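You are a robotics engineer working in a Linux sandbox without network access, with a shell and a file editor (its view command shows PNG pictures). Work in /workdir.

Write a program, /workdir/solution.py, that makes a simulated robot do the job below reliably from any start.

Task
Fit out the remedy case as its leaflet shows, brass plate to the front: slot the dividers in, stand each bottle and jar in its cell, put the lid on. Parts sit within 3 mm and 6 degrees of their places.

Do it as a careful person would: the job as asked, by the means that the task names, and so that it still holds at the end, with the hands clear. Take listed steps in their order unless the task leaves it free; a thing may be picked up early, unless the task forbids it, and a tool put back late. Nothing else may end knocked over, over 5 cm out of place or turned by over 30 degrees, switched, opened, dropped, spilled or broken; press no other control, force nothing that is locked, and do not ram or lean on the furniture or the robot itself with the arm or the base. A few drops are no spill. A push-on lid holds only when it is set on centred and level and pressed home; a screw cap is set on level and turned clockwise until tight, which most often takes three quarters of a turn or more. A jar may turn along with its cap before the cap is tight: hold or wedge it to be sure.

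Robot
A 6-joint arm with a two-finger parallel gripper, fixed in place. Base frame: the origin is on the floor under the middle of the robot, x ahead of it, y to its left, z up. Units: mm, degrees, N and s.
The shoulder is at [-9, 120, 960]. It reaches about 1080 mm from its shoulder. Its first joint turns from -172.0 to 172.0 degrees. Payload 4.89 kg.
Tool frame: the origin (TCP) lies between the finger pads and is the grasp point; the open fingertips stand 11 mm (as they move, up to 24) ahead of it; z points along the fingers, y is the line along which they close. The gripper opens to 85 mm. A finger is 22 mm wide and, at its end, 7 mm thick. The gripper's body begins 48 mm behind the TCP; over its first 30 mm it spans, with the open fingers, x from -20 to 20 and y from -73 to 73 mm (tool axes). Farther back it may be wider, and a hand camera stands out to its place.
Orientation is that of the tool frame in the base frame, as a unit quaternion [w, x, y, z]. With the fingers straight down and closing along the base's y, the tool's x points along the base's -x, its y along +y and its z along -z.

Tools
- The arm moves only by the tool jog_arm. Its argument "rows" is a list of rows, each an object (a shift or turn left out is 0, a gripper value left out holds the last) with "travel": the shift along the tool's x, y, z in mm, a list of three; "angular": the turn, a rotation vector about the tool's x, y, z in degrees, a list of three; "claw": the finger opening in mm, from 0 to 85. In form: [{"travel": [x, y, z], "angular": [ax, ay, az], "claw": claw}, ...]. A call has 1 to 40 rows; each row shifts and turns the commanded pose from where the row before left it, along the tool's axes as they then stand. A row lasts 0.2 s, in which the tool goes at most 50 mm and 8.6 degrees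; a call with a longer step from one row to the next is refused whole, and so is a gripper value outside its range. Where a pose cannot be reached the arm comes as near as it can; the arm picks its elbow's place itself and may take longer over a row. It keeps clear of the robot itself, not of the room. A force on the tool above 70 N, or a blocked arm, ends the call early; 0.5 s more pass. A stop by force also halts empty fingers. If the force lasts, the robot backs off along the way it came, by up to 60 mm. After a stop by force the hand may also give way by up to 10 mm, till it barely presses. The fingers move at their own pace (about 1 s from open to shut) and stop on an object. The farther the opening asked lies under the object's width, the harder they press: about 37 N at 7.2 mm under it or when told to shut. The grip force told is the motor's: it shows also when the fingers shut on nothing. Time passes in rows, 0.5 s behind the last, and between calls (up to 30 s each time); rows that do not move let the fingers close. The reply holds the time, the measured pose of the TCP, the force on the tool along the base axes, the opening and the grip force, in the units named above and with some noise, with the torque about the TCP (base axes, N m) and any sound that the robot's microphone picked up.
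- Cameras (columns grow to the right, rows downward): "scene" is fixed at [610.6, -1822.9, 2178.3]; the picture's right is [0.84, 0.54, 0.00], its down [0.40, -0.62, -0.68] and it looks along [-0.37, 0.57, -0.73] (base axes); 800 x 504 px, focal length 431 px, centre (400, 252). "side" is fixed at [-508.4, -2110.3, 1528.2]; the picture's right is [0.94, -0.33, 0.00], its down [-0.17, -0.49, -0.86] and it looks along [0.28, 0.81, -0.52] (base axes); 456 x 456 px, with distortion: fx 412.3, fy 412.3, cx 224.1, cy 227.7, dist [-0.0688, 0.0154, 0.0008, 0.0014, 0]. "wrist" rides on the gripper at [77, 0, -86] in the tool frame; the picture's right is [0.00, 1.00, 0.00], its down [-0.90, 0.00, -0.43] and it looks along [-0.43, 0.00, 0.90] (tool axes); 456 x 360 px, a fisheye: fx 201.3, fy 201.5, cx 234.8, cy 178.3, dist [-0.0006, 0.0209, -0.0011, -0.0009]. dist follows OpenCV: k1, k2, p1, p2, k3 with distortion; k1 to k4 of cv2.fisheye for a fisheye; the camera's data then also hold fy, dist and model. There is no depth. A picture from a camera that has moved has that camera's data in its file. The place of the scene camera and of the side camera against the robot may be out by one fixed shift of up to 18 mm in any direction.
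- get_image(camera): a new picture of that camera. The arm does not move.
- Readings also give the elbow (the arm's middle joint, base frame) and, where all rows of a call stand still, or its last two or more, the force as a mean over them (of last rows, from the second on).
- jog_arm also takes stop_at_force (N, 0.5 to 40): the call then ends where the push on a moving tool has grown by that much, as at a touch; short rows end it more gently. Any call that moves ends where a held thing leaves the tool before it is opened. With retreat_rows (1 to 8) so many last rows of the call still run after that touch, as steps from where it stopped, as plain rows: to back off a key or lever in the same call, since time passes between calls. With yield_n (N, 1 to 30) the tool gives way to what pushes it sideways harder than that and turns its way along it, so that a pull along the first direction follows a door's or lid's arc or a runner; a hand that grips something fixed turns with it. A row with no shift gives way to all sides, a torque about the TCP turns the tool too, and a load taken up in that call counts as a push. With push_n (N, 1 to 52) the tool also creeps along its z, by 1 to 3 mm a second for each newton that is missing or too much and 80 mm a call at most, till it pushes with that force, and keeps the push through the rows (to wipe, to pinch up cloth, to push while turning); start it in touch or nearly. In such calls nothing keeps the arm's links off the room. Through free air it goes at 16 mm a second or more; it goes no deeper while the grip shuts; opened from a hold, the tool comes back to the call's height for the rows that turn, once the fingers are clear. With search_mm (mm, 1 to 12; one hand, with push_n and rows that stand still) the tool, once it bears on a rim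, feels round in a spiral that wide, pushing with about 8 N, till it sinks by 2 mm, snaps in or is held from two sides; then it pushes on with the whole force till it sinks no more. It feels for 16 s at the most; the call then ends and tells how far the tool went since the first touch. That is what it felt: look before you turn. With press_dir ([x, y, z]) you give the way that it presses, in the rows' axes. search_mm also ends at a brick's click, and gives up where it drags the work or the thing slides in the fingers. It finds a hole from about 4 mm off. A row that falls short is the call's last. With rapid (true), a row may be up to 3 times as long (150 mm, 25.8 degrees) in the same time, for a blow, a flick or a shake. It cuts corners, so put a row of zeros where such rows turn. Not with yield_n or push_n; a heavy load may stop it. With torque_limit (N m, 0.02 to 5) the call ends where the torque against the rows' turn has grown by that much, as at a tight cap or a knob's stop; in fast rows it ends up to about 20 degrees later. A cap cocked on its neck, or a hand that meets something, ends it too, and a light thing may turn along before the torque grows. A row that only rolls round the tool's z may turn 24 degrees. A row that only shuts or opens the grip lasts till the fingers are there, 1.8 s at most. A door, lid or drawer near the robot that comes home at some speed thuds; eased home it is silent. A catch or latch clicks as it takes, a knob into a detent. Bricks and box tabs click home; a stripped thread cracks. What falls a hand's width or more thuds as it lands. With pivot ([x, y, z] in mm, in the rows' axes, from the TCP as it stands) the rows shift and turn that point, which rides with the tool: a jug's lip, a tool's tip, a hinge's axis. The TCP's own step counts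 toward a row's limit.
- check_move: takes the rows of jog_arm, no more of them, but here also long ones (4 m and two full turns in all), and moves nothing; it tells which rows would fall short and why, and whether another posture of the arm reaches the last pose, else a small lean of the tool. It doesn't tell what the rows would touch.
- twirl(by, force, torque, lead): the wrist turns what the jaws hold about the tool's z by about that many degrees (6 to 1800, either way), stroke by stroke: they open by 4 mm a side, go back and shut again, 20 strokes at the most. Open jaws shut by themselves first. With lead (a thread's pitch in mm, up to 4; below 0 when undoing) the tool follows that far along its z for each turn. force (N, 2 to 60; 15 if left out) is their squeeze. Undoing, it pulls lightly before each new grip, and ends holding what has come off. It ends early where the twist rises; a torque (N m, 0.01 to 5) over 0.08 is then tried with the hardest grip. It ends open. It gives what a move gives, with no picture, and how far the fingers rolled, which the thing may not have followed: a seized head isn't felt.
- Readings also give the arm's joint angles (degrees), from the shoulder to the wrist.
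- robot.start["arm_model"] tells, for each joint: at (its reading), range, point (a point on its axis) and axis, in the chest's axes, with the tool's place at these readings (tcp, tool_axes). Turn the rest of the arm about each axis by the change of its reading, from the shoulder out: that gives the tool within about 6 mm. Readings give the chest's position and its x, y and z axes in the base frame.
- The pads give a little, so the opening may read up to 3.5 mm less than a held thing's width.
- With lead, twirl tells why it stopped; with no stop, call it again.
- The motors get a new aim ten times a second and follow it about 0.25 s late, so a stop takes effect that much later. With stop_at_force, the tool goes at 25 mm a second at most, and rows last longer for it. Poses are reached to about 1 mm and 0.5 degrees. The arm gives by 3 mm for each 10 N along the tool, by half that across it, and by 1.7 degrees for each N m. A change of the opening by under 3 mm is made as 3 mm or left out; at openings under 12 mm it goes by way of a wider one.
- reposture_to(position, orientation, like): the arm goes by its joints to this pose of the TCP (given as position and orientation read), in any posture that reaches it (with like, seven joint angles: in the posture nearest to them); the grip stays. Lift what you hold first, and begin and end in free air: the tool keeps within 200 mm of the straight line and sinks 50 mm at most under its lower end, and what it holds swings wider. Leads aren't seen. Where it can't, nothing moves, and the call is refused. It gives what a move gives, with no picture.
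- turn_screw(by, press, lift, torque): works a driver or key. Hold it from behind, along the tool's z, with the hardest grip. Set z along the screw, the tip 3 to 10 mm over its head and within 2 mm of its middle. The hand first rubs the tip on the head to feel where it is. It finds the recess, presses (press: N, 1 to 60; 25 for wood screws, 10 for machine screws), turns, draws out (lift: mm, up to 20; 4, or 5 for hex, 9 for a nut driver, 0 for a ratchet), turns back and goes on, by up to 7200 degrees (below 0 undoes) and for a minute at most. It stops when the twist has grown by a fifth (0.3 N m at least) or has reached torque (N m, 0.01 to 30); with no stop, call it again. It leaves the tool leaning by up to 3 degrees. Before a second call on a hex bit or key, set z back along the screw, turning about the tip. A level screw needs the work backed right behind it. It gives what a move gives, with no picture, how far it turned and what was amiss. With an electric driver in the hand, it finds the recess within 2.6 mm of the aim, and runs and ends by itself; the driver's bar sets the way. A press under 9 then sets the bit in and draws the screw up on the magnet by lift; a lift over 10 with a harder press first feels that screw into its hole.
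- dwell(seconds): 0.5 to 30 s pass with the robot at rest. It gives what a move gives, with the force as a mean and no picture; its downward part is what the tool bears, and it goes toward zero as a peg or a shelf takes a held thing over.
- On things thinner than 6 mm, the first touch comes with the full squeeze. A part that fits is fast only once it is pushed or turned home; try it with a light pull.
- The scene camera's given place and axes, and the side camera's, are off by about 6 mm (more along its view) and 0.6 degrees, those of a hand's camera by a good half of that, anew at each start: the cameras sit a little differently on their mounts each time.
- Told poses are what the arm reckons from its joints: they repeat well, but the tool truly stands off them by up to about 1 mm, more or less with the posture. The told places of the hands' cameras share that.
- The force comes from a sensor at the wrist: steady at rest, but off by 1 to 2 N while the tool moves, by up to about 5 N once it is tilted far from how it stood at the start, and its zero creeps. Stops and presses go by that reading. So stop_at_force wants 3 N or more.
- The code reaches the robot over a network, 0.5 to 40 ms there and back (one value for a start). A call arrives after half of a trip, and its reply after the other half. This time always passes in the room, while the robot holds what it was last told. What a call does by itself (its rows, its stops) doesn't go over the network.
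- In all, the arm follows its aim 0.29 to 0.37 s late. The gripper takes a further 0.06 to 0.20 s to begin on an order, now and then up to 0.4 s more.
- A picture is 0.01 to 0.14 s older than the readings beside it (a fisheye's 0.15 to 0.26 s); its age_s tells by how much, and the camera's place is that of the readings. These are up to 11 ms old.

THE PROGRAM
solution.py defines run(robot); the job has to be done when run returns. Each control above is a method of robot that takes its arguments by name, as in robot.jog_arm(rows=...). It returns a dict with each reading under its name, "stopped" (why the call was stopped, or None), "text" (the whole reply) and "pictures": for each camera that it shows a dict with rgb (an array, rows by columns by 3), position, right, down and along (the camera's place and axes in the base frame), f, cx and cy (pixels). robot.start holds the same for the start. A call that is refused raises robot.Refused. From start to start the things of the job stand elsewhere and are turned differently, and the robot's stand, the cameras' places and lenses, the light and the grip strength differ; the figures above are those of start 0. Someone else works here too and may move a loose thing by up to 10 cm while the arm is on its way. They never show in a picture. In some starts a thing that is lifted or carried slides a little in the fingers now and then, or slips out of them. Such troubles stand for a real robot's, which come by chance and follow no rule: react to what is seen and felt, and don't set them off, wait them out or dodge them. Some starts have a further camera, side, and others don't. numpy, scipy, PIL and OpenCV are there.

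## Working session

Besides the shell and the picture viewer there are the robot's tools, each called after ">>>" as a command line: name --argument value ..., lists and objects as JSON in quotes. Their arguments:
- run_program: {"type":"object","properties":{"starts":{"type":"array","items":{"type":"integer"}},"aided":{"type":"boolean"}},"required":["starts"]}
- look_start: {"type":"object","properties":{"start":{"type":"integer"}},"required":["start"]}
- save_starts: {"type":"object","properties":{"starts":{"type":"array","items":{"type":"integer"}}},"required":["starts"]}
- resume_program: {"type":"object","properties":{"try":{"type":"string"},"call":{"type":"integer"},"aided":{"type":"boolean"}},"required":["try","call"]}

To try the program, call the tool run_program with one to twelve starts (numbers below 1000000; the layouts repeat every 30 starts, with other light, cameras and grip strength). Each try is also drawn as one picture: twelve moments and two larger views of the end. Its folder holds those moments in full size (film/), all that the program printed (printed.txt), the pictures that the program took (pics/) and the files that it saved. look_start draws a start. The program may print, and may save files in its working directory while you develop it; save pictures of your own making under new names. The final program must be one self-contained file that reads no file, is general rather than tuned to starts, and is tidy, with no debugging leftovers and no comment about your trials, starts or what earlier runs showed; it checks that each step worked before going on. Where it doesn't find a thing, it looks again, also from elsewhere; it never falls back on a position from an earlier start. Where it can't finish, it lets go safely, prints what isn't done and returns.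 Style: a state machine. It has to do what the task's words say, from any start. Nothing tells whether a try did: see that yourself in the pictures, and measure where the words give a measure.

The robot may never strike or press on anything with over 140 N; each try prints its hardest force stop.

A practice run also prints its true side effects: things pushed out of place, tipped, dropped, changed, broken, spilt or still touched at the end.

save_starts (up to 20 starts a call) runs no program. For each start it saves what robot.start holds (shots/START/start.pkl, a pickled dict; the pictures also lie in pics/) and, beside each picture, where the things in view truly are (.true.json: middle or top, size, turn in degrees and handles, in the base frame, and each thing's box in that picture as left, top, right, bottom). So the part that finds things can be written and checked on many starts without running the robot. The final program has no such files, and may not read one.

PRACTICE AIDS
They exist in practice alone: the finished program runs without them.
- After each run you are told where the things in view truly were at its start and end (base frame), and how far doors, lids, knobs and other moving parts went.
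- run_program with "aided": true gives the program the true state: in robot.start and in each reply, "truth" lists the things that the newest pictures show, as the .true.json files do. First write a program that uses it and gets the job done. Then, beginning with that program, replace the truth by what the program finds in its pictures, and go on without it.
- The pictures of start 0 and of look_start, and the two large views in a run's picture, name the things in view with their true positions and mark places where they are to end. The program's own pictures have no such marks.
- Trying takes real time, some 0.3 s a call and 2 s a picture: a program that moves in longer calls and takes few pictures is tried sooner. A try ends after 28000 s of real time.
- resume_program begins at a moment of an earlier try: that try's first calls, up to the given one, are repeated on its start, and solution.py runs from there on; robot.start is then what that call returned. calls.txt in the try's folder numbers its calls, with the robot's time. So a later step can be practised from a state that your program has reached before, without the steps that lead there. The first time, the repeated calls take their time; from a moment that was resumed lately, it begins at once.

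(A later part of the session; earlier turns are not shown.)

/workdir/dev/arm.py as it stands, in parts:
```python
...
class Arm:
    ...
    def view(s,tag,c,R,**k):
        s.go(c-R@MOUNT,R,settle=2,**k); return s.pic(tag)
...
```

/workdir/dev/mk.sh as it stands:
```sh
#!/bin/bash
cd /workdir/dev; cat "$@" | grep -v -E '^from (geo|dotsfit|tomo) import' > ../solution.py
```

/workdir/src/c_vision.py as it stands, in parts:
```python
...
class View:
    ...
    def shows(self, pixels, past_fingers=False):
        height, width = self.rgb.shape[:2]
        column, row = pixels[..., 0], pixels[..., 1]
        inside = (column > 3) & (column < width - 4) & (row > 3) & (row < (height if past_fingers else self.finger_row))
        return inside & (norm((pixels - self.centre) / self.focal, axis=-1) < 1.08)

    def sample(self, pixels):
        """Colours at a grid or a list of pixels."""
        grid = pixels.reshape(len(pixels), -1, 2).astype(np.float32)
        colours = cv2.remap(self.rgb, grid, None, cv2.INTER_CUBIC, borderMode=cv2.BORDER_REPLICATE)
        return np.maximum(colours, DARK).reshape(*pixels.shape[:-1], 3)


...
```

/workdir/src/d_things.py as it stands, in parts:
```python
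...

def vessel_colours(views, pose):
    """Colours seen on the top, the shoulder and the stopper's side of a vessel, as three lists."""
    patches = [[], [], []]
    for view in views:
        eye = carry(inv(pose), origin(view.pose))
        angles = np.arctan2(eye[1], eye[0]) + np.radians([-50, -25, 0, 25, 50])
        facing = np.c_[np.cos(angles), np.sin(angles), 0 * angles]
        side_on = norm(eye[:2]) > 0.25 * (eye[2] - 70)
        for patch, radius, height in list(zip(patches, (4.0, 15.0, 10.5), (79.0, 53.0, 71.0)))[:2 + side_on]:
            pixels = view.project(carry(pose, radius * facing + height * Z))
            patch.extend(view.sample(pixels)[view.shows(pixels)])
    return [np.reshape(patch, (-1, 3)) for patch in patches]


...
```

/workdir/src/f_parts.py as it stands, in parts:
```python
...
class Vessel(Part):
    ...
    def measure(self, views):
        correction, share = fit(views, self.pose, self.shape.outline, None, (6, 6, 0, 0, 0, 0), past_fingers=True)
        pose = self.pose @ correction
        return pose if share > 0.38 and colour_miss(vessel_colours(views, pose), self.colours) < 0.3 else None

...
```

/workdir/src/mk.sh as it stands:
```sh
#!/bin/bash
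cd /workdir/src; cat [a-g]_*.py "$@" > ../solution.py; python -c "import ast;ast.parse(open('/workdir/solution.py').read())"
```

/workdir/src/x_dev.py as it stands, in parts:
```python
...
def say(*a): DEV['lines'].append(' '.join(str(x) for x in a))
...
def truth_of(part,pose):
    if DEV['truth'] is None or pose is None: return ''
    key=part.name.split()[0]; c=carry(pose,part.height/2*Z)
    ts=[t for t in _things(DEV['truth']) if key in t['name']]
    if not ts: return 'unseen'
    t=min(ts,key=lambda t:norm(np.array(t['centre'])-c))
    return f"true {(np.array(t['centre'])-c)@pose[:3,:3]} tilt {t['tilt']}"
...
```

```bash
cd /workdir; cat src/g_job.py; cat src/x_dev.py; cat src/lib.py
```

```text
# -------------------------------------------------------------------------------------- state machine

WORK_AREA = frame((700, 100, 750))      # about the middle of the table's part that the arm reaches
MOST_SETBACKS = 8                       # for one part


class Job:
    """Each state is a method that does one step, checks it and gives the next state."""

    def __init__(self, robot):
        self.arm = Arm(robot)
        self.parts = all_parts()
        self.part = self.parts[0]
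        self.case = None
        self.held = None        # pose of the held part in the tool frame
        self.misses = 0         # how often the held part has not gone in
        self.seat_gap = 0.0     # how far above its seat the part was let go

    def run(self):
        state = self.find_case
        while state:
            try:
                state = state()
            except (Trouble, self.arm.robot.Refused) as trouble:
                state = self.after_trouble(state, trouble)

    def after_trouble(self, state, trouble):
        print(f'{self.part.name}: {trouble}')
        self.part.setbacks += 1
        if state == self.give_up:
            return self.report
        if isinstance(trouble, Dropped):
            self.hold(None)
        if self.part.setbacks > MOST_SETBACKS:
            return self.give_up
        if self.case is None:
            return self.find_case
        if self.held is not None:
            return self.put_back
        return self.search if isinstance(trouble, Missing) else self.start_over

    # ---- the case

    def find_case(self):
        """Find the case by its dots, and look at them from six sides to learn how the camera sits on the hand."""
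        arm = self.arm
        for x, y in ((0, 0), (0, 300), (0, -300), (-200, 0)):
            view = arm.look(carry(WORK_AREA, (x - 80, y, 0)), 470.0, 0.0, opening=85.0)
            guess, match = find_dots(view, WORK_AREA @ frame((x, y, 0)), (300, 480))
            if match > 0.6:
                break
        else:
            raise Missing('the case is not to be seen')
        views, poses = [], []
        for distance, yaw, tilt, roll in ((260, 0, 0, 0), (220, 0, -18, 0), (200, 0, 18, 0), (205, 90, 0, 0),
                                          (230, 0, 0, 20), (205, -90, 0, 0)):
            arm.table = origin(guess)[2] + (0 if poses else 10)
            view = arm.look(carry(guess, CASE_FLOOR * Z), distance, heading(guess) + yaw, tilt, roll)
            pose, _ = find_dots(view, guess, (40, 40))
            correction, share = fit([view], pose, lambda eye: DOTS, None, (4, 4, 12, 0, 0, 4))
            if share > 0.55:
                views.append(view)
                poses.append(pose @ correction)
                guess = poses[0]
        if len(views) < 5 or max(gap(pose, guess) for pose in poses) > 20:
            raise Missing('the dots in the case are not clear')
        self.case, arm.correction = calibrate(views, poses)
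        arm.table = origin(self.case)[2]
        return self.next_part

    def watch_case(self):
        """Measure the case, which is loose, from above both ends. Gives the two views."""
        arm = self.arm
        for _ in range(3):
            views = [arm.look(carry(self.case, (-5, y, CASE_SHOULDER)), 185.0, heading(self.case)) for y in (70, -70)]
            correction, share = fit(views, self.case, CASE_OUTLINE, BRIGHTER, (4, 4, 0, 0, 0, 2))
            if share > 0.45:
                self.case = self.case @ correction
                return views
            views = [arm.look(carry(self.case, (-20, y, 0)), 380.0, heading(self.case)) for y in (70, -70)]
            found = find_box(views, CASE_HALF, CASE_SHOULDER, BRIGHTER, self.case, (110, 110), range(-45, 46, 3))
            if found[0][0] > 0.35:
                self.case = found[0][1]
        raise Trouble('the case is not to be seen')

    # ---- finding a part

    def next_part(self):
        waiting = [part for part in self.parts if not part.done]
        if not waiting:
            return self.report
        self.part = waiting[0]
        return self.search if self.part.pose is None else self.locate

    def start_over(self):
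        """Free the hand and look again where the part was."""
        self.arm.grip(max(self.arm.opening, self.part.width + 8))
        self.rise()
        return self.search if self.part.pose is None else self.locate

    def search(self):
        """Look over the part's usual place, and more widely if it is not there."""
        survey = {Divider: self.survey_racks, Vessel: self.survey_vessels, Lid: self.survey_lid}[type(self.part)]
        self.rise()
        self.part.pose = None
        for wide in (False, True):
            survey(wide)
            if self.part.pose is not None:
                return self.locate
        raise Missing('it is not to be seen')

    def views_round(self, x, y, height):
        """Three views of a place beside the case, from other spots after each setback."""
        turn = frame((min(x, 20), y, 0), yaw=20 * self.part.setbacks)
        return [self.arm.look(carry(self.case @ turn, spot), height, heading(self.case))
                for spot in ((-35, -70, 0), (40, 0, 0), (-35, 70, 0))]

    def survey_racks(self, wide):
        rack = self.part.rack
        around = self.case @ frame(rack.usual)
        views = [self.arm.look(carry(around, (x, y, 0)), 360.0 if wide else 250.0, heading(self.case) + yaw)
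                 for x, y, yaw in ((0, -60, -90), (-30, 0, 0 if rack.usual[0] < 80 else -90), (0, 60, -90))]
        share, pose = find_box(views, rack.half, rack.height, BLUER, around, (130, 130) if wide else (25, 25),
                               range(-45, 46, 3) if wide else range(-9, 10, 3))[0]
        if share > 0.3:
            rack.pose = pose
            for part in self.parts:
                if getattr(part, 'rack', None) is rack and not part.done:
                    part.pose = pose @ part.slot

    def survey_vessels(self, wide):
        """Find all bottles and jars that stand beside the case, and tell them apart by their colours."""
        waiting = [part for part in self.parts if isinstance(part, Vessel) and not part.done]
        places = [(-70, 260), (-60, -255)]
        if wide:
            places += [(-190, -255), (80, -255), (-60, -430), (-130, 0), (110, 0), (-190, 260), (80, 260), (-70, 430)]
        found = []
        for x, y in places:
            views = self.views_round(x, y, 310.0)
            for guess, _ in scan(views, circle(79.5 * Z, 10.2, 24), None, self.case @ frame((x, y, 0)), (135, 170),
                                 cell=1.5, count=16):
                correction, share = max((fit(views, guess, shape.outline, None, (5, 5, 0, 0, 0, 0))
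                                         for shape in (BOTTLE, JAR)), key=lambda each: each[1])
                colours = vessel_colours(views, guess @ correction)
                costs = [colour_miss(colours, part.colours) + 0.5 * max(0.0, 0.55 - share) for part in waiting]
                if np.any(abs(carry(inv(self.case), origin(guess))[:2]) > CASE_HALF):
                    found.append((np.array(costs), guess @ correction))
        distinct = []
        for costs, pose in sorted(found, key=lambda each: each[0].min()):
            if all(gap(pose, other) > 25 for _, other in distinct):
                distinct.append((costs, pose))
        costs = np.minimum([costs for costs, _ in distinct], 0.2)
        for place, number in zip(*linear_sum_assignment(costs)):
            waiting[number].pose = distinct[place][1] if costs[place, number] < 0.2 else None

    def survey_lid(self, wide):
        for x, y in [(90, -255)] + wide * [(-80, -255), (60, -420), (-130, 0), (-80, 260)]:
            around = self.case @ frame((x, y, 0))
            views = self.views_round(x, y, 340.0)
            for share, pose in find_box(views, CASE_HALF, LID_TOP, BRIGHTER, around, (120, 120), range(-90, 90, 3)):
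                if share > 0.55 and gap(pose, self.case) > 90:
                    self.part.pose = pose
                    return

    def locate(self):
        """Measure the part from close by, go over it, and make sure that it is still there."""
        arm, part = self.arm, self.part
        views = [part.look(arm)]
        self.measure(views)
        others = [other.pose for other in self.parts
                  if isinstance(other, Vessel) and other is not part and other.pose is not None]
        for self.grip in part.grips(others):
            way = self.way_to_grip()
            if way:
                break
        else:
            raise Trouble('it is out of reach')
        arm.move(*way, opening=part.approach_opening)
        if arm.move(self.over_grip(), step=5.0, touch=6.0, rest=1):
            raise Missing('something is in the way over it')
        views.append(arm.picture())
        self.measure(views[1:])
        self.measure(views)
        return self.pick

    def measure(self, views):
        pose = self.part.measure(views)
        if pose is None:
            raise Missing('it is not where it was')
        self.part.pose = pose

    def over_grip(self):
        """The grip, raised till the fingertips are over the part."""
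        tool = self.part.pose @ self.grip
        return raised(tool, self.part.top(self.part.pose)[2] + 10 - carry(tool, HAND_CORNERS)[:, 2].min())

    def way_to_grip(self):
        """A way to the place over the grip, if the grip and the lift from it are in reach with a little to spare."""
        tool = drawn_back(self.part.pose @ self.grip, -3.0)
        self.lift_height = self.arm.table + HEADROOM - origin(self.part.pose)[2]
        return self.arm.route(self.over_grip(), tool, raised(tool, self.lift_height))

    # ---- moving a part

    def hold(self, held):
        self.held = held
        self.arm.load = np.zeros((0, 3)) if held is None else carry(held, self.part.corners)

    def rise(self):
        self.arm.move(self.arm.clear(self.arm.aim), step=15.0)

    def pick(self):
        arm, part = self.arm, self.part
        tool = part.pose @ self.grip
        arm.move(self.over_grip())
        if arm.move(tool, step=5.0, touch=6.0):
            raise Trouble('the fingers met something on the way down')
        arm.settle(tool)
        arm.grip(part.shut)
        if abs(arm.opening - part.width) > 2.0:
            arm.grip(part.approach_opening)
            raise Missing(f'the fingers shut to {arm.opening:.0f} mm')
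        centred = arm.pose @ inv(self.grip)
        self.hold(inv(arm.pose) @ centred)
        self.misses = 0
        arm.move(raised(arm.aim, 30.0), step=7.5)
        self.rise()
        return self.insert

    def seat(self):
        """Where the held part belongs. A vessel is round: it goes in with the hand square to the case."""
        seat = self.case @ self.part.goal
        if isinstance(self.part, Vessel):
            seat = seat @ frame(yaw=-heading(self.grip))
        return seat

    def insert(self):
        """Carry the part over its seat, see how it sits in the fingers, and lower it till it bears."""
        arm, part = self.arm, self.part
        arm.travel(part.show_pose(self.seat()) @ inv(self.held), step=30.0, rest=1)
        if arm.opening < part.width - 2.0:
            raise Dropped('the fingers are empty')
        correction = part.measure_held(arm.picture(), arm.pose @ self.held)
        held = self.held if correction is None else self.held @ correction
        shift = ((0, 0), *part.second_tries)[self.misses]
        seat = self.seat() @ frame((*shift, 0))
        arm.travel(seat @ inv(held), step=20.0)
        seat = part.enter(arm, seat, held)
        if seat is not None and arm.move(raised(seat, -6.0) @ inv(held), step=2.5, touch=part.seating_force):
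            self.seat_gap = origin(arm.pose @ held)[2] - origin(seat)[2]
            if self.seat_gap < part.well_in:
                return self.release
        return self.draw_out

    def draw_out(self):
        """The part did not go in: lift it, make sure of the case and of the grip, and try again."""
        arm, part = self.arm, self.part
        print(f'{part.name}: it did not go in')
        arm.move(raised(arm.aim, 20.0), step=4.0)
        self.rise()
        self.misses += 1
        if self.misses > len(part.second_tries):
            raise Trouble('it does not go in')
        if self.misses % 2 == 0 and not isinstance(part, Lid):
            self.watch_case()
        return self.level if isinstance(part, Divider) and self.misses % 2 else self.insert

    def level(self):
        """Press a divider's lower edge on the top of its rack, which turns it level in the fingers."""
        arm, part = self.arm, self.part
        stand = part.rack.pose @ part.slot @ frame((0, -7, part.rack.height - 3))
        arm.travel(stand @ inv(self.held), step=30.0)
        arm.move(raised(stand, 20.0) @ inv(self.held), step=5.0, touch=5.0)
        if not arm.move(raised(stand, -10.0) @ inv(self.held), step=1.5, touch=20.0):
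            raise Trouble('the rack is not where it was')
        self.hold(inv(arm.pose) @ raised(arm.pose @ self.held, origin(stand)[2] - origin(arm.pose @ self.held)[2]))
        self.rise()
        return self.insert

    def release(self):
        self.arm.grip(self.part.width + 8)
        self.hold(None)
        self.rise()
        return self.verify

    def verify(self):
        """See that the part sits in its place."""
        arm, part = self.arm, self.part
        if isinstance(part, Lid):
            views = [arm.look(carry(self.case, (-5, y, CASE_SHOULDER + LID_TOP)), 200.0, heading(self.case))
                     for y in (70, -70)]
        else:
            views = self.watch_case()
        correction, share = part.measure_seated(views, self.case @ part.goal)
        part.pose = self.case @ part.goal @ correction
        part.done = True
        return self.next_part

    # ---- the end

    def put_back(self):
        """Set the held part down where it was picked up."""
        arm, part = self.arm, self.part
        self.rise()
        arm.travel(part.pose @ inv(self.held), step=30.0)
        arm.move(raised(part.pose, -6.0) @ inv(self.held), step=2.5, touch=5.0)
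        arm.grip(part.width + 8)
        self.hold(None)
        self.rise()
        self.watch_case()
        return self.locate

    def give_up(self):
        if self.held is not None:
            self.put_back()
        self.rise()
        return self.report

    def report(self):
        waiting = [part.name for part in self.parts if not part.done]
        print('Not done: ' + ', '.join(waiting) if waiting else 'The case is fitted out and its lid is on.')


def run(robot):
    Job(robot).run()

# ---- dev harness
import pickle, time
np.set_printoptions(precision=1, suppress=True, linewidth=200)
LOG=[]; DEV={'job':None,'state':'','truth':None,'lines':[]}
def say(*a): DEV['lines'].append(' '.join(str(x) for x in a))
def _things(t): return (t['things'] if isinstance(t,dict) else t) or []
def _picture(self):
    d=self.robot.get_image(camera='wrist'); j=DEV['job']; DEV['truth']=d.get('truth')
    LOG.append(dict(tag=DEV['state']+' '+j.part.name,p=self.pose[:3,3],R=self.pose[:3,:3],pic=d['pictures']['wrist'],opening=self.opening,truth=d.get('truth'),fix=self.correction,case=j.case,held=j.held,part=j.part.pose))
    return View(d['pictures']['wrist'],self.pose,self.correction)
Arm.picture=_picture
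_note=Arm.note
def _n(self,reply): _note(self,reply); DEV['reply']=reply
Arm.note=_n
_move=Arm.move
def _m(self,*way,**k):
    try: r=_move(self,*way,**k)
    except Trouble as e:
        j=DEV['job']; say('  !',type(e).__name__,'t',DEV['reply']['clock'],'in',DEV['state'],'from pick',(self.pose[:3,3]-(j.part.pose@j.grip)[:3,3]) if j.part.pose is not None and hasattr(j,'grip') else ''); raise
    if r: say('   touch',k.get('touch'),'short of aim',(self.pose[:3,3]-way[-1][:3,3]),'F',np.array(DEV['reply']['ft_force']))
    return r
Arm.move=_m
def truth_of(part,pose):
    if DEV['truth'] is None or pose is None: return ''
    key=part.name.split()[0]; c=carry(pose,part.height/2*Z)
    ts=[t for t in _things(DEV['truth']) if key in t['name']]
    if not ts: return 'unseen'
    t=min(ts,key=lambda t:norm(np.array(t['centre'])-c))
    return f"true {(np.array(t['centre'])-c)@pose[:3,:3]} tilt {t['tilt']}"
_fit=fit
def fit(views,poses,outline,contrast,spread,**k):
    c,q=_fit(views,poses,outline,contrast,spread,**k)
    if DEV['state'] not in('search','find_case'):
        j=DEV['job']; iscase=outline is CASE_OUTLINE
        say('   fit','#%d'%(len(LOG)-1),'case' if iscase else '',difference(np.eye(4),c),'%.2f'%q,'' if iscase else truth_of(j.part,np.broadcast_to(poses,(len(views),4,4))[-1]@c))
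    return c,q
def _wrap(name):
    f=getattr(Job,name)
    def g(self):
        DEV['job']=self; DEV['state']=name; say(name,self.part.name,'t',DEV['reply']['clock'])
        r=f(self)
        if name=='find_case': say('  case',self.case[:3,3],heading(self.case),self.arm.correction)
        if name=='search': say('  ',[(p.name[:5],truth_of(p,p.pose)) for p in self.parts if p.pose is not None and not p.done and type(p) is type(self.part)])
        if name=='locate': say('   grip',self.grip[:3,3],'tilt %.0f'%np.degrees(np.arccos(-self.grip[2,2])))
        if name=='insert': say('   gap %.1f'%self.seat_gap)
        return r
    setattr(Job,name,g)
for _s in 'find_case start_over search locate pick insert draw_out level release verify put_back give_up press stand_up take_out'.split():
    if hasattr(Job,_s): _wrap(_s)
def run(robot):
    try: Job(robot).run()
    finally:
        pickle.dump(LOG,open('log.pkl','wb')); open('dev.txt','w').write('\n'.join(DEV['lines'])+'\n')
import pickle,glob,time,os
for f in sorted(glob.glob('/workdir/src/[a-g]_*.py')): exec(compile(open(f).read(),f,'exec'))
np.set_printoptions(precision=2,suppress=True,linewidth=200)
STARTS=(0,1,3,5,6,7,8,9,10,11,13)
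def load(run): return pickle.load(open(f'/workdir/runs/{run}/log.pkl','rb'))
def things(t): return t['things'] if isinstance(t,dict) else t
def V(e,fix=None):
    T=np.eye(4); T[:3,:3]=e['R']; T[:3,3]=e['p']
    return View(e['pic'],T,e['fix'] if fix is None else fix)
def casepose(e): return frame(e['note'][0],e['note'][1])
def save(name,rgb): cv2.imwrite(f'/workdir/v/{name}.png',np.ascontiguousarray(np.clip(rgb,0,255).astype(np.uint8)[...,::-1]))
def grid(ims,cols):
    ims=list(ims); h=max(i.shape[0] for i in ims); w=max(i.shape[1] for i in ims)
    ims=[np.pad(i,((0,h-i.shape[0]),(0,w-i.shape[1]),(0,0))) for i in ims]
    while len(ims)%cols: ims.append(ims[0]*0)
    return np.vstack([np.hstack(ims[i:i+cols]) for i in range(0,len(ims),cols)])
def draw(v,pose,outline,k=3,box=None,text=None):
    e=outline(carry(inv(pose),origin(v.pose))) if callable(outline) else outline
    uv=v.project(carry(pose,e.points))
    im=cv2.resize(v.rgb-16,None,fx=k,fy=k,interpolation=cv2.INTER_CUBIC)
    for p in uv: cv2.circle(im,tuple(np.rint((p+.5)*k-.5).astype(int).tolist()),1,(0,255,255),-1)
    if box:
        c=(uv.min(0)+uv.max(0))/2; x0,y0=np.maximum(0,(c-np.array(box)/2)*k).astype(int); im=im[y0:y0+int(box[1]*k),x0:x0+int(box[0]*k)].copy()
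    im=np.clip(im,0,255).astype(np.uint8)
    if text: cv2.putText(im,text,(3,14),0,0.45,(255,255,0),1)
    return im
```

>>> run_program --starts '[0,13]' --aided true

```text
start 0: the program ran to its end; ended at 518 s after 462 calls; force stops 0; side effects: none; picture: runs/012_start0/film.png
truly, at the start (base frame, mm): short divider middle [760.0, 537.0, 775.0], turned -86.0 degrees; short divider middle [763.0, 497.0, 775.0], turned -86.0 degrees; short divider middle [766.0, 457.0, 775.0], turned -86.0 degrees; short divider middle [769.0, 418.0, 775.0], turned -86.0 degrees; long divider middle [857.0, 485.0, 775.0], turned -86.0 degrees; hawthorn tincture bottle middle [647.0, 57.0, 791.0], turned -86.0 degrees; valerian tincture bottle middle [602.0, 449.0, 791.0], turned -10.0 degrees; arnica tincture bottle middle [726.0, -57.0, 791.0], turned -86.0 degrees; thyme tincture bottle middle [682.0, 381.0, 791.0], turned -86.0 degrees; yarrow tincture bottle middle [666.0, -122.0, 791.0], turned -86.0 degrees; corked violet jar middle [613.0, 556.0, 792.0], turned -86.0 degrees; corked marigold jar middle [719.0, -109.0, 792.0], turned -168.0 degrees; corked sage jar middle [657.0, -2.0, 792.0], turned -86.0 degrees; corked rose jar middle [620.0, 401.0, 792.0], turned -86.0 degrees; corked linden jar middle [719.0, 33.0, 792.0], turned -86.0 degrees; case lid middle [859.0, -22.0, 796.0], turned -86.0 degrees
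truly, at the end (base frame, mm): short divider middle [742.0, 285.0, 782.0], turned -85.0 degrees; short divider middle [746.0, 246.0, 782.0], turned -85.0 degrees; short divider middle [749.0, 206.0, 782.0], turned -85.0 degrees; short divider middle [753.0, 166.0, 782.0], turned -85.0 degrees; long divider middle [747.0, 226.0, 782.0], turned -85.0 degrees; hawthorn tincture bottle middle [647.0, 57.0, 791.0], turned -86.0 degrees; valerian tincture bottle middle [602.0, 449.0, 791.0], turned -10.0 degrees; arnica tincture bottle middle [726.0, -57.0, 791.0], turned -86.0 degrees; thyme tincture bottle middle [682.0, 381.0, 791.0], turned -86.0 degrees; yarrow tincture bottle middle [666.0, -122.0, 791.0], turned -86.0 degrees; corked violet jar middle [613.0, 556.0, 792.0], turned -86.0 degrees; corked marigold jar middle [719.0, -109.0, 792.0], turned -168.0 degrees; corked sage jar middle [657.0, -2.0, 792.0], turned -86.0 degrees; corked rose jar middle [620.0, 401.0, 792.0], turned -86.0 degrees; corked linden jar middle [719.0, 33.0, 792.0], turned -86.0 degrees; case lid middle [859.0, -22.0, 796.0], turned -86.0 degrees
hawthorn bottle: it is not where it was
hawthorn bottle: it is not where it was
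hawthorn bottle: it is not where it was
hawthorn bottle: it is not where it was
hawthorn bottle: it is not where it was
hawthorn bottle: it is not where it was
hawthorn bottle: it is not where it was
hawthorn bottle: it is not where it was
hawthorn bottle: it is not where it was
Not done: hawthorn bottle, valerian bottle, arnica bottle, thyme bottle, yarrow bottle, violet jar, marigold jar, sage jar, rose jar, linden jar, lid

start 13: the program ran to its end; ended at 523 s after 508 calls; force stops 0; side effects: none; picture: runs/012_start13/film.png
truly, at the start (base frame, mm): short divider middle [838.0, 456.0, 775.0], turned -86.0 degrees; short divider middle [841.0, 416.0, 775.0], turned -86.0 degrees; short divider middle [844.0, 376.0, 775.0], turned -86.0 degrees; short divider middle [847.0, 336.0, 775.0], turned -86.0 degrees; long divider middle [935.0, 403.0, 775.0], turned -86.0 degrees; hawthorn tincture bottle middle [724.0, -24.0, 791.0], turned -86.0 degrees; valerian tincture bottle middle [698.0, 385.0, 791.0], turned -86.0 degrees; arnica tincture bottle middle [803.0, -139.0, 791.0], turned -86.0 degrees; thyme tincture bottle middle [760.0, 299.0, 791.0], turned -86.0 degrees; yarrow tincture bottle middle [743.0, -204.0, 791.0], turned -86.0 degrees; corked violet jar middle [691.0, 475.0, 792.0], turned -86.0 degrees; corked marigold jar middle [816.0, -215.0, 792.0], turned 71.0 degrees; corked sage jar middle [734.0, -84.0, 792.0], turned -86.0 degrees; corked rose jar middle [680.0, 330.0, 792.0], turned 128.0 degrees; corked linden jar middle [796.0, -49.0, 792.0], turned -86.0 degrees; case lid middle [936.0, -104.0, 796.0], turned -86.0 degrees
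truly, at the end (base frame, mm): short divider middle [821.0, 205.0, 782.0], turned -86.0 degrees; short divider middle [824.0, 165.0, 782.0], turned -86.0 degrees; short divider middle [828.0, 125.0, 782.0], turned -85.0 degrees; short divider middle [831.0, 86.0, 782.0], turned -85.0 degrees; long divider middle [826.0, 145.0, 782.0], turned -85.0 degrees; hawthorn tincture bottle middle [724.0, -24.0, 791.0], turned -86.0 degrees; valerian tincture bottle middle [698.0, 385.0, 791.0], turned -86.0 degrees; arnica tincture bottle middle [803.0, -139.0, 791.0], turned -86.0 degrees; thyme tincture bottle middle [760.0, 299.0, 791.0], turned -86.0 degrees; yarrow tincture bottle middle [743.0, -203.0, 791.0], turned -86.0 degrees; corked violet jar middle [691.0, 475.0, 792.0], turned -86.0 degrees; corked marigold jar middle [816.0, -215.0, 792.0], turned 71.0 degrees; corked sage jar middle [734.0, -84.0, 792.0], turned -86.0 degrees; corked rose jar middle [680.0, 330.0, 792.0], turned 128.0 degrees; corked linden jar middle [796.0, -49.0, 792.0], turned -86.0 degrees; case lid middle [936.0, -104.0, 796.0], turned -86.0 degrees
hawthorn bottle: it is not where it was
hawthorn bottle: it is not where it was
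hawthorn bottle: it is not where it was
hawthorn bottle: it is not where it was
hawthorn bottle: it is not where it was
hawthorn bottle: it is not where it was
hawthorn bottle: it is not where it was
hawthorn bottle: it is not where it was
hawthorn bottle: it is not where it was
Not done: hawthorn bottle, valerian bottle, arnica bottle, thyme bottle, yarrow bottle, violet jar, marigold jar, sage jar, rose jar, linden jar, lid
```

```bash
cd /workdir; head -c 9000 runs/012_start0/dev.txt; echo; echo ======; head -c 7000 runs/012_start13/dev.txt
```

```text
find_case short divider 1 t 0.0
  case [749.3 226.  752.6] 4.725561019969795 [-2.1  4.8 -5.2 -0.1  0.6 -0. ]
search short divider 1 t 21.9
   [('short', 'true [-1.1  0.3 -0.6] tilt 0'), ('short', 'true [-1.2 -0.6 -0.6] tilt 0'), ('short', 'true [-1.2 -0.5 -0.6] tilt 0'), ('short', 'true [-1.2 -0.4 -0.6] tilt 0')]
locate short divider 1 t 31.9
   fit #10  [ 0.  -0.1  0.   0.   0.   0.6] 0.77 true [-1.1  0.4 -0.6] tilt 0
   fit #11  [0.  0.5 0.  0.  0.  0.1] 0.91 true [-1.1 -0.  -0.6] tilt 0
   fit #11  [0. 0. 0. 0. 0. 0.] 0.79 true [-1.1 -0.1 -0.6] tilt 0
   grip [14.  0. 40.] tilt 0
pick short divider 1 t 39.8
insert short divider 1 t 48.7
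   fit #12  [-0.6  0.1 -0.8  0.  -0.   0. ] 0.83 true [-0.7 -0.7  0.3] tilt 0
   touch 5.0 short of aim [-0.3 -0.1  5.1] F [-0.2  0.   0.1]
   gap -1.0
release short divider 1 t 70.2
verify short divider 1 t 73.5
   fit #14 case [-0.4 -0.1  0.   0.   0.  -0.3] 0.73 
   fit #14  [-0.2 -0.2 -1.7  0.   0.3  0. ] 0.73 true [0.7 0.1 1.1] tilt 0
locate short divider 2 t 76.8
   fit #15  [ 0.   0.2  0.   0.   0.  -0. ] 0.79 true [-1.2 -0.8 -0.6] tilt 0
   fit #16  [ 0.  -0.2  0.   0.   0.   0.2] 0.82 true [-1.2 -0.6 -0.6] tilt 0
   fit #16  [0.  0.1 0.  0.  0.  0.1] 0.82 true [-1.2 -0.6 -0.6] tilt 0
   grip [14.  0. 40.] tilt 0
pick short divider 2 t 83.9
insert short divider 2 t 92.2
   fit #17  [-1.  -0.1  0.4  0.   0.2  0. ] 0.76 true [ 0.3 -0.4 -0.6] tilt 0
   touch 5.0 short of aim [0.2 0.1 6.5] F [ 0.2 -0.4  0.3]
   gap 0.6
release short divider 2 t 115.0
verify short divider 2 t 117.8
   fit #19 case [-0.1 -0.1  0.   0.   0.   0. ] 0.80 
   fit #19  [-0.4  0.3 -1.   0.   0.5  0. ] 0.73 true [-0.1 -0.   0.4] tilt 0
locate short divider 3 t 121.1
   fit #20  [ 0.  -0.2  0.   0.   0.   0.3] 0.63 true [-1.2 -0.3 -0.6] tilt 0
   fit #21  [0.  0.1 0.  0.  0.  0. ] 0.76 true [-1.2 -0.4 -0.6] tilt 0
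   fit #21  [ 0. -0.  0.  0.  0.  0.] 0.68 true [-1.2 -0.4 -0.6] tilt 0
   grip [14.  0. 40.] tilt 0
pick short divider 3 t 129.1
insert short divider 3 t 139.6
   fit #22  [-0.6 -0.6  0.3  0.   0.   0. ] 0.83 true [-0.2 -0.2 -1.8] tilt 0
   touch 5.0 short of aim [-0.2 -0.2  6.8] F [ 0.   0.2 -0.2]
   gap 0.8
release short divider 3 t 160.0
verify short divider 3 t 163.0
   fit #24 case [-0.8  0.1  0.   0.   0.   0.3] 0.76 
   fit #24  [-0.2  0.4 -0.4  0.   0.2  0. ] 0.75 true [ 0.8 -0.  -0.2] tilt 0
locate short divider 4 t 166.4
   fit #25  [0.  0.1 0.  0.  0.  0.3] 0.63 true [-1.2 -0.4 -0.6] tilt 0
   fit #26  [0.  0.5 0.  0.  0.  0. ] 0.86 true [-1.2 -0.9 -0.6] tilt 0
   fit #26  [ 0.  -0.2  0.   0.   0.  -0.2] 0.70 true [-1.2 -0.7 -0.6] tilt 0
   grip [14.  0. 40.] tilt 0
pick short divider 4 t 174.5
insert short divider 4 t 182.0
   fit #27  [-1.6 -0.5  1.1  0.   0.2  0. ] 0.83 true [ 0.1  0.3 -0.9] tilt 0
   touch 5.0 short of aim [-0.5 -0.3  6.7] F [0.1 0.2 0.2]
   gap 0.7
release short divider 4 t 204.1
verify short divider 4 t 207.1
   fit #29 case [-0.7  0.4  0.   0.   0.   0.3] 0.71 
   fit #29  [ 0.1 -0.6  0.4  0.  -0.2  0. ] 0.79 true [-0.2 -0.2 -0.9] tilt 0
search long divider t 211.2
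   [('long ', 'true [ 0.6 -1.  -0.6] tilt 0')]
locate long divider t 219.5
   fit #33  [ 0.  -0.8  0.   0.   0.  -0.2] 0.67 true [ 0.6 -0.2 -0.6] tilt 0
   fit #34  [ 0.   0.1  0.   0.   0.  -0. ] 0.68 true [ 0.6 -0.2 -0.6] tilt 0
   fit #34  [0.  0.  0.  0.  0.  0.1] 0.67 true [ 0.6 -0.3 -0.6] tilt 0
   grip [ 3.8  0.  42.3] tilt 20
pick long divider t 225.9
insert long divider t 234.8
   fit #35  [1.3 0.  0.7 0.  0.1 0. ] 0.87 true [ 0.1 -0.  -1.8] tilt 0
   touch 4.0 short of aim [ 0.1 -1.   0.6] F [ 0.2 -0.2 -0.2]
   touch 5.0 short of aim [-0.5  0.3  6.8] F [0.1 0.8 0.5]
   gap 0.8
release long divider t 255.6
verify long divider t 258.9
   fit #37 case [ 0.1  0.   0.   0.   0.  -0. ] 0.77 
   fit #37  [ 1.  -0.4  2.5  0.  -1.4  0. ] 0.62 true [-0.5  0.  -3.1] tilt 0
search hawthorn bottle t 263.8
   [('hawth', 'true [-0.2 -0.1 -0.6] tilt 0'), ('valer', 'true [-0.5 -0.1 -0.6] tilt 0'), ('arnic', 'true [-0.3 -0.4 -0.6] tilt 0'), ('thyme', 'true [-0.1 -0.7 -0.6] tilt 0'), ('yarro', 'true [-0.8 -1.  -0.6] tilt 0'), ('viole', 'true [ 0.3 -0.8 -0.6] tilt 0'), ('marig', 'true [-0.7 -0.8 -0.6] tilt 0'), ('sage ', 'true [ 0.6  0.1 -0.6] tilt 0'), ('rose ', 'true [-0.7 -0.3 -0.6] tilt 0'), ('linde', 'true [ 0.2  0.3 -0.6] tilt 0')]
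locate hawthorn bottle t 282.7
   fit #44  [-0.8  0.6  0.   0.   0.   0. ] 0.82 true [ 0.6 -0.7 -0.6] tilt 0
   fit #45  [ 0.3 -0.3  0.   0.   0.   0. ] 0.66 true [ 0.3 -0.3 -0.6] tilt 0
search hawthorn bottle t 291.4
   [('hawth', 'true [ 0.3 -0.2 -0.6] tilt 0'), ('valer', 'true [-0.5 -0.1 -0.6] tilt 0'), ('arnic', 'true [ 0.1 -0.5 -0.6] tilt 0'), ('thyme', 'true [-0.1 -0.6 -0.6] tilt 0'), ('yarro', 'true [-0.5 -0.9 -0.6] tilt 0'), ('viole', 'true [ 0.5 -0.7 -0.6] tilt 0'), ('marig', 'true [-0.1 -0.8 -0.6] tilt 0'), ('sage ', 'true [ 0.6 -0.  -0.6] tilt 0'), ('rose ', 'true [-0.4 -0.3 -0.6] tilt 0'), ('linde', 'true [ 0.1  0.2 -0.6] tilt 0')]
locate hawthorn bottle t 310.1
   fit #52  [-0.2  0.3  0.   0.   0.   0. ] 0.79 true [ 0.5 -0.5 -0.6] tilt 0
   fit #53  [ 0.1 -0.2  0.   0.   0.   0. ] 0.67 true [ 0.4 -0.3 -0.6] tilt 0
search hawthorn bottle t 318.3
   [('hawth', 'true [ 0.4  0.  -0.6] tilt 0'), ('valer', 'true [-0.6  0.2 -0.6] tilt 0'), ('arnic', 'true [ 0.1 -0.2 -0.6] tilt 0'), ('thyme', 'true [-0.2 -0.8 -0.6] tilt 0'), ('yarro', 'true [-0.7 -0.6 -0.6] tilt 0'), ('viole', 'true [ 0.5 -0.8 -0.6] tilt 0'), ('sage ', 'true [ 0.5  0.2 -0.6] tilt 0'), ('rose ', 'true [-0.4 -0.3 -0.6] tilt 0'), ('linde', 'true [ 11.9 140.9  -0.6] tilt 0')]
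locate hawthorn bottle t 337.1
   fit #60  [-0.1  0.3  0.   0.   0.   0. ] 0.86 true [ 0.5 -0.3 -0.6] tilt 0
   fit #61  [ 0.2 -0.   0.   0.   0.   0. ] 0.66 true [ 0.4 -0.2 -0.6] tilt 0
search hawthorn bottle t 345.3
   [('hawth', 'true [-0.2 -0.1 -0.6] tilt 0'), ('valer', 'true [-0.4  0.2 -0.6] tilt 0'), ('arnic', 'true [ 0.1 -0.4 -0.6] tilt 0'), ('thyme', 'true [-0.2 -0.6 -0.6] tilt 0'), ('yarro', 'true [-0.4 -0.6 -0.6] tilt 0'), ('viole', 'true [ 0.6 -0.8 -0.6] tilt 0'), ('marig', 'true [-0.3 -0.5 -0.6] tilt 0'), ('sage ', 'true [ 0.4 -0.2 -0.6] tilt 0'), ('rose ', 'true [-0.2  0.  -0.6] tilt 0')]
locate hawthorn bottle t 364.0
   fit #68  [-0.6  0.2  0.   0.   0.   0. ] 0.82 true [ 0.4 -0.3 -0.6] tilt 0
   fit #69  [-0.1  0.   0.   0.   0.   0. ] 0.67 true [ 0.5 -0.3 -0.6] tilt 0
search hawthorn bottle t 373.0
   [('hawth', 'true [ 0.3 -0.4 -0.6] tilt 0'), ('valer', 'true [ 0.1 -0.1 -0.6] tilt 0'), ('arnic', 'true [ 0.2 -0.6 -0.6] tilt 0'), ('thyme', 'true [-0.1 -0.8 -0.6] tilt 0'), ('yarro', 'true [-0.2 -1.5 -0.6] tilt 0'), ('viole', 'true [ 0.5 -0.7 -0.6] tilt 0'), ('marig', 'true [-0.2 -1.1 -0.6] tilt 0'), ('sage ', 'true [ 0.9 -0.8 -0.6] tilt 0'), ('rose ', 'true [-0.7 -0.3 -0.6] tilt 0'), ('linde', 'true [ 0.8 -0.5 -0.6] tilt 0')]
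locate hawthorn bottle t 392.1
   fit #76  [-0.3  0.3  0.   0.   0.   0. ] 0.83 true [ 0.5 -0.7 -0.6] tilt 0
   fit #77  [ 0.3 -0.3  0.   0.   0.   0. ] 0.65 true [ 0.2 -0.4 -0.6] tilt 0
search hawthorn bottle t 401.3
   [('hawth', 'true [ 0.1 -0.5 -0.6] tilt 0'), ('valer', 'true [ 0.2  0.2 -0.6] tilt 0'), ('arnic', 'true [-0.6 -0.1 -0.6] tilt 0'), ('thyme', 'true [-0.1 -0.6 -0.6] tilt 0'), ('yarro', 'true [-0.4 -0.8 -0.6] tilt 0'), ('viole', 'true [ 0.5 -0.8 -0.6] tilt 0'), ('marig', 'true [-0.7 -0.8 -0.6] tilt 0'), ('sage ', 'true [ 1.  -0.3 -0.6] tilt 0'), ('rose ', 'true [-0.6 -0.1 -0.6] tilt 0')]
locate hawthorn bottle t 420.9
   fit #84  [-0.6 -0.1  0.   0.   0.   0. ] 0.84 true [ 0.7 -0.4 -0.6] tilt 0
   fit #85  [ 0.4 -0.1  0.   0.   0.   0. ] 0.66 true [ 0.3 -0.2 -0.6] tilt 0
search hawthorn bottle t 430.5
   [('hawth', 'true [-0.3  0.1 -0.6] tilt 0'), ('valer', 'true [-0.2  0.  -0.6] tilt 0'), ('arnic', 'true [-0.4 -0.4 -0.6] tilt 0'), ('thyme', 'true [-0.2 -0.7 -0.6] tilt 0'), ('yarro', 'true [-0.4 -1.  -0.6] tilt 0'), ('viole', 'true [ 0.6 -0.8 -0.6] tilt 0'), ('marig', 'true [-1.  -0.8 -0.6] tilt 0'), ('sage ', 'true [ 0.7  0.1 -0.6] tilt 0'), ('rose ', 'true [-0.4 -0.3 -0.6] tilt 0'), ('linde', 'true [ 0.  -0.  -0.6] tilt 0')]
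locate hawthorn bottle t 448.6
   fit #92  [-1.1  0.2  0.   0.   0.   0. ] 0.81 true [ 0.8 -0.2 -0.6] tilt 0
   fit #93  [ 0.8 -0.1  0.   0.   0.   0. ] 0.65 true [ 0.  -0.1 -0.6] tilt 0
search hawthorn bottle t 458.5
   [('hawth', 'true [ 0.  -0.  -0.6] tilt 0'), ('valer', 'true [-0.2 -0.1 -0.6] tilt 0'), ('arnic', 'true [-0.1 -0.3 -0.6] tilt 0'), ('thyme', 'true [-0.3 -0.5 -0.6] tilt 0'), ('yarro', 'true [-0.7 -0.6 -0.6] tilt 0'), ('viole', 'true [ 0.4 -0.8 -0.6] tilt 0'), ('marig', 'true [-0.2 -0.5 -0.6] tilt 0'), ('sage ', 'true [ 0.7 -0.1 -0.6] tilt 0'), ('rose ', 'true [-0.6 -0.2 -0.6] tilt 0'), ('linde', 'true [-0.2 -0.1 -0.6] tilt 0')]
locate hawthorn bottle t 476.9
   fit #100  [-0.3  0.3  0.   0.   0.   0. ] 0.82 true [ 0.4 -0.3 -0.6] tilt 0
   fit #101  [ 0.1 -0.1  0.   0.   0.   0. ] 0.64 true [ 0.3 -0.2 -0.6] tilt 0
search hawthorn bottle t 486.3
   [('hawth', '
======
find_case short divider 1 t 0.0
  case [826.4 145.3 752.6] 4.591314358786365 [ 0.7  1.8 -0.2 -0.8  0.7  0.2]
search short divider 1 t 20.1
   [('short', 'true [-1.4 -1.7 -0.6] tilt 0'), ('short', 'true [-1.3 -1.6 -0.6] tilt 0'), ('short', 'true [-1.2 -1.5 -0.6] tilt 0'), ('short', 'true [-1.1 -1.4 -0.6] tilt 0')]
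locate short divider 1 t 30.2
   fit #10  [ 0.  -0.7  0.   0.   0.   0. ] 0.86 true [-1.4 -1.  -0.6] tilt 0
   fit #11  [ 0.   0.1  0.   0.   0.  -0.1] 0.86 true [-1.4 -1.1 -0.6] tilt 0
   fit #11  [0.  0.1 0.  0.  0.  0. ] 0.84 true [-1.4 -1.1 -0.6] tilt 0
   grip [14.  0. 40.] tilt 0
pick short divider 1 t 38.2
insert short divider 1 t 45.6
   fit #12  [-2.3 -1.1 -0.   0.   0.2  0. ] 0.79 true [ 0.3 -0.2  0.3] tilt 0
   touch 5.0 short of aim [-0.8 -0.4  5.6] F [ 0.1 -0.5  1. ]
   gap -0.4
release short divider 1 t 68.7
verify short divider 1 t 72.0
   fit #14 case [-0.5  0.4  0.   0.   0.  -0.1] 0.54 
   fit #14  [-0.3  0.1  0.3  0.   0.4  0. ] 0.67 true [ 0.6 -1.  -0.9] tilt 0
locate short divider 2 t 75.3
   fit #15  [ 0.  -0.9  0.   0.   0.   0.2] 0.65 true [-1.3 -0.7 -0.6] tilt 0
   fit #16  [0.  0.3 0.  0.  0.  0.8] 0.69 true [-1.3 -1.  -0.6] tilt 0
   fit #16  [ 0.  -0.3  0.   0.   0.  -0.5] 0.61 true [-1.3 -0.7 -0.6] tilt 0
   grip [14.  0. 40.] tilt 0
pick short divider 2 t 82.6
insert short divider 2 t 93.5
   fit #17  [-2.5 -0.5 -0.5  0.   0.1  0. ] 0.74 true [ 1.2 -1.3  0.2] tilt 0
   touch 5.0 short of aim [ 0.1 -0.1  5.3] F [-0.1  0.1  0.9]
   gap -0.7
release short divider 2 t 116.5
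verify short divider 2 t 119.4
   fit #19 case [ 0.  -0.   0.   0.   0.  -0.1] 0.72 
   fit #19  [-0.2  0.6 -0.7  0.   0.3  0. ] 0.68 true [ 0.6 -1.4  0.1] tilt 0
locate short divider 3 t 122.8
   fit #20  [ 0.  -0.5  0.   0.   0.   0.2] 0.70 true [-1.2 -1.  -0.6] tilt 0
   fit #21  [ 0.   0.2  0.   0.   0.  -0.1] 0.75 true [-1.2 -1.2 -0.6] tilt 0
   fit #21  [ 0.  -0.2  0.   0.   0.   0.1] 0.69 true [-1.2 -0.9 -0.6] tilt 0
   grip [14.  0. 40.] tilt 0
pick short divider 3 t 132.8
insert short divider 3 t 143.4
   fit #22  [-2.2 -1.  -0.5  0.   0.1  0. ] 0.83 true [ 1.  -0.   0.1] tilt 0
   touch 5.0 short of aim [-0.8 -0.7  5. ] F [-0.4 -0.1  0.5]
   gap -1.0
release short divider 3 t 163.4
verify short divider 3 t 166.2
   fit #24 case [-0.5  0.3  0.   0.   0.   0.3] 0.70 
   fit #24  [-0.3 -0.1  0.3  0.   0.4  0. ] 0.73 true [ 0.3 -0.8 -0.9] tilt 0
locate short divider 4 t 169.5
   fit #25  [ 0.  -1.1  0.   0.   0.  -0.3] 0.65 true [-1.1 -0.3 -0.6] tilt 0
   fit #26  [0.  0.4 0.  0.  0.  0.2] 0.83 true [-1.1 -0.7 -0.6] tilt 0
   fit #26  [ 0.  -0.2  0.   0.   0.  -0.3] 0.69 true [-1.1 -0.5 -0.6] tilt 0
   grip [11.9  0.  41.5] tilt 10
pick short divider 4 t 177.4
insert short divider 4 t 185.7
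   fit #27  [-2.4 -0.4  0.3  0.  -0.   0. ] 0.88 true [ 0.3 -0.6 -0.7] tilt 0
   touch 5.0 short of aim [ 0.  -0.4  6.3] F [-1.3  0.4  0.4]
   gap 0.3
release short divider 4 t 208.8
verify short divider 4 t 211.9
   fit #29 case [-0.2 -0.4  0.   0.   0.   0. ] 0.67 
   fit #29  [ 0.3  0.2  0.9  0.  -0.5  0. ] 0.66 true [ 0.4 -0.7 -1.6] tilt 0
search long divider t 215.2
   [('long ', 'true [ 0.6 -0.  -0.6] tilt 0')]
locate long divider t 222.7
   fit #33  [ 0.  -0.3  0.   0.   0.   0.6] 0.61 true [ 0.6  0.2 -0.6] tilt 0
   fit #34  [ 0.   0.2  0.   0.   0.  -0. ] 0.62 true [ 0.6  0.1 -0.6] tilt 0
   fit #34  [ 0. -0.  0.  0.  0. -0.] 0.59 true [ 0.6  0.1 -0.6] tilt 0
   grip [48.7  0.  48.3] tilt 45
pick long divider t 229.9
insert long divider t 237.0
   fit #35  [ 0.5 -0.1  1.8  0.   0.4  0. ] 0.67 true [-0.7  0.3 -2.6] tilt 0
   touch 5.0 short of aim [ 0.5 -0.7  7.7] F [0.3 1.3 0.3]
   gap 1.6
release long divider t 260.8
verify long divider t 263.9
   fit #37 case [ 0.1  0.4  0.   0.   0.  -0.1] 0.71 
   fit #37  [ 0.2  0.5  6.2  0.  -0.3  0. ] 0.50 true [ 0.9  0.2 -6.8] tilt 0
search hawthorn bottle t 269.6
   [('hawth', 'true [-0.  -0.9 -0.6] tilt 0'), ('valer', 'true [ 0.8 -0.9 -0.6] tilt 0'), ('arnic', 'true [-0.4 -1.9 -0.6] tilt 0'), ('thyme', 'true [ 0.4 -2.2 -0.6] tilt 0'), ('yarro', 'true [-0.8 -2.  -0.6] tilt 0'), ('viole', 'true [ 1.1 -0.8 -0.6] tilt 0'), ('marig', 'true [-0.6 -1.7 -0.6] tilt 0'), ('sage ', 'true [ 0.2 -1.2 -0.6] tilt 0'), ('rose ', 'true [ 0.  -1.5 -0.6] tilt 0'), ('linde', 'true [ 0.7 -1.5 -0.6] tilt 0')]
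locate hawthorn bottle t 288.6
   fit #44  [ 0.  -0.4  0.   0.   0.   0. ] 0.69 true [-0.  -0.5 -0.6] tilt 0
   fit #45  [-1.   0.3  0.   0.   0.   0. ] 0.57 true [ 1.  -0.7 -0.6] tilt 0
search hawthorn bottle t 297.3
   [('hawth', 'true [-0.3 -0.8 -0.6] tilt 0'), ('valer', 'true [ 0.7 -1.2 -0.6] tilt 0'), ('arnic', 'true [-0.3 -2.  -0.6] tilt 0'), ('thyme', 'true [ 0.1 -2.1 -0.6] tilt 0'), ('yarro', 'true [-0.4 -1.3 -0.6] tilt 0'), ('viole', 'true [ 0.7 -1.4 -0.6] tilt 0'), ('marig', 'true [-0.2 -1.4 -0.6] tilt 0'), ('sage ', 'true [ 0.2 -1.8 -0.6] tilt 0'), ('rose ', 'true [-0.2 -1.4 -0.6] tilt 0'), ('linde', 'true [-0.4 -1.8 -0.6] tilt 0')]
locate hawthorn bottle t 317.0
   fit #52  [-0.  -0.3  0.   0.   0.   0. ] 0.66 true [-0.3 -0.5 -0.6] tilt 0
   fit #53  [-1.  -0.1  0.   0.   0.   0. ] 0.60 true [ 0.7 -0.4 -0.6] tilt 0
search hawthorn bottle t 325.6
   [('hawth', 'true [-0.2 -0.9 -0.6] tilt 0'), ('valer', 'true [ 1.3 -1.3 -0.6] tilt 0'), ('arnic', 'true [-0.2 -1.5 -0.6] tilt 0'), ('thyme', 'true [ 0.5 -2.3 -0.6] tilt 0'), ('yarro', 'true [-0.6 -1.1 -0.6] tilt 0'), ('viole', 'true [ 0.9 -1.5 -0.6] tilt 0'), ('marig', 'true [-0.4 -1.2 -0.6] tilt 0'), ('sage ', 'true [-0.2 -1.6 -0.6] tilt 0'), ('rose ', 'true [ 0.9 -1.3 -0.6] tilt 0'), ('linde', 'true [ 0.4 -1.8 -0.6] tilt 0')]
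locate hawthorn bottle t 344.8
   fit #60  [-0.1 -0.5  0.   0.   0.   0. ] 0.65 true [-0.1 -0.3 -0.6] tilt 0
   fit #61  [-0.5  0.1  0.   0.   0.   0. ] 0.62 true [ 0.4 -0.5 -0.6] tilt 0
search hawthorn bottle t 353.3
   [('hawth', 'true [-0.5 -0.6 -0.6] tilt 0'), ('valer', 'true [ 0.1 -1.1 -0.6] tilt 0'), ('arnic', 'true [-0.6 -1.9 -0.6] tilt 0'), ('thyme', 'true [ 0.6 -2.2 -0.6] tilt 0'), ('yarro', 'true [-0.9 -1.3 -0.6] tilt 0'), ('viole', 'true [ 1.1 -1.2 -0.6] tilt 0'), ('marig', 'true [-0.3 -1.  -0.6] tilt 0'), ('sage ', 'true [-1.1 -1.2 -0.6] tilt 0'), ('rose ', 'true [ 0.7 -1.  -0.6] tilt 0'), ('linde', 'true [ 0.4 -1.8 -0.6] tilt 0')]
locate hawthorn bottle t 372.3
   fit #68  [-0.5 -0.2  0.   0.   0.   0. ] 0.66 true [ 0.  -0.3 -0.6] tilt 0
   fit #69  [-0.8  0.4  0.   0.   0.   0. ] 0.56 true [ 0.8 -0.8 -0.6] tilt 0
search hawthorn bottle t 380.1
   [('hawth', 'true [-0.4 -0.8 -0.6] tilt 0'), ('valer', 'true [ 0.4 -0.8 -0.6] tilt 0'), ('arnic', 'true [-0.6 -2.  -0.6] tilt 0'), ('thyme', 'true [ 0.  -1.9 -0.6] tilt 0'), ('yarro', 'true [-0.5 -1.5 -0.6] tilt 0'), ('viole', 'true [ 0.9 -0.9 -0.6] tilt 0'), ('marig', 'true [-0.4 -1.3 -0.6] tilt 0'), ('sage ', 'true [ 0.6 -1.7 -0.6] tilt 0'), ('rose ', 'true [-0.5 -1.4 -0.6] tilt 0'), ('linde', 'true [ 0.5 -2.  -0.6] tilt 0')]
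locate hawthorn bottle t 399.5
   fit #76  [-0.2 -0.3  0.   0.   0.   0. ] 0
```

```bash
cd /workdir/src; python - <<'E'
import re
s=open('d_things.py').read()
s=s.replace("def vessel_colours(views, pose):","def vessel_colours(views, pose, past_fingers=False):").replace("patch.extend(view.sample(pixels)[view.shows(pixels)])","patch.extend(view.sample(pixels)[view.shows(pixels, past_fingers)])")
open('d_things.py','w').write(s)
s=open('f_parts.py').read()
s=s.replace("""        return pose if share > 0.38 and colour_miss(vessel_colours(views, pose), self.colours) < 0.3 else None""","""        colours = vessel_colours(views, pose, past_fingers=True)
        return pose if share > 0.38 and colour_miss(colours, self.colours) < 0.3 else None""")
open('f_parts.py','w').write(s)
s=open('x_dev.py').read()
s=s.replace("def _wrap(name):","""_cm=colour_miss
def colour_miss(a,b):
    r=_cm(a,b)
    if DEV['state']!='search': DEV['lines'][-1]+=' col %.2f'%r
    return r
def _wrap(name):""")
s=s.replace("""say('  ',[(p.name[:5],truth_of(p,p.pose)) for p in self.parts if p.pose is not None and not p.done and type(p) is type(self.part)])""","""say('  ',' '.join(p.name[:5]+truth_of(p,p.pose)[4:].split('tilt')[0].replace('  ',' ') for p in self.parts if p.pose is not None and not p.done and type(p) is type(self.part)))""")
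open('x_dev.py','w').write(s)
E
./mk.sh x_dev.py; grep -n "" ../runs/012_start0/calls.txt | sed -n 215,260p | cut -c1-110
```

```text
215:215 258.9 s jog_arm
216:216 259.0 s check_move
217:217 262.2 s jog_arm
218:218 262.2 s get_image
219:219 262.2 s check_move
220:220 263.8 s jog_arm
221:221 263.9 s get_image
222:222 264.8 s jog_arm
223:223 264.8 s check_move
224:224 267.2 s jog_arm
225:225 267.2 s get_image
226:226 267.2 s check_move
227:227 268.8 s jog_arm
228:228 268.9 s get_image
229:229 268.9 s check_move
230:230 270.5 s jog_arm
231:231 270.5 s get_image
232:232 274.6 s check_move
233:233 279.4 s jog_arm
234:234 279.4 s get_image
235:235 279.4 s check_move
236:236 281.1 s jog_arm
237:237 281.1 s get_image
238:238 281.1 s check_move
239:239 282.7 s jog_arm
240:240 282.7 s get_image
241:241 286.7 s check_move
242:242 288.3 s jog_arm
243:243 288.3 s get_image
244:244 288.4 s check_move
245:245 289.8 s jog_arm
246:246 291.4 s jog_arm
247:247 291.4 s get_image
248:248 292.4 s jog_arm
249:249 292.4 s check_move
250:250 295.6 s jog_arm
251:251 295.7 s get_image
252:252 295.7 s check_move
253:253 297.3 s jog_arm
254:254 297.3 s get_image
255:255 297.3 s check_move
256:256 298.9 s jog_arm
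257:257 298.9 s get_image
258:258 302.1 s check_move
259:259 306.9 s jog_arm
260:260 306.9 s get_image
```

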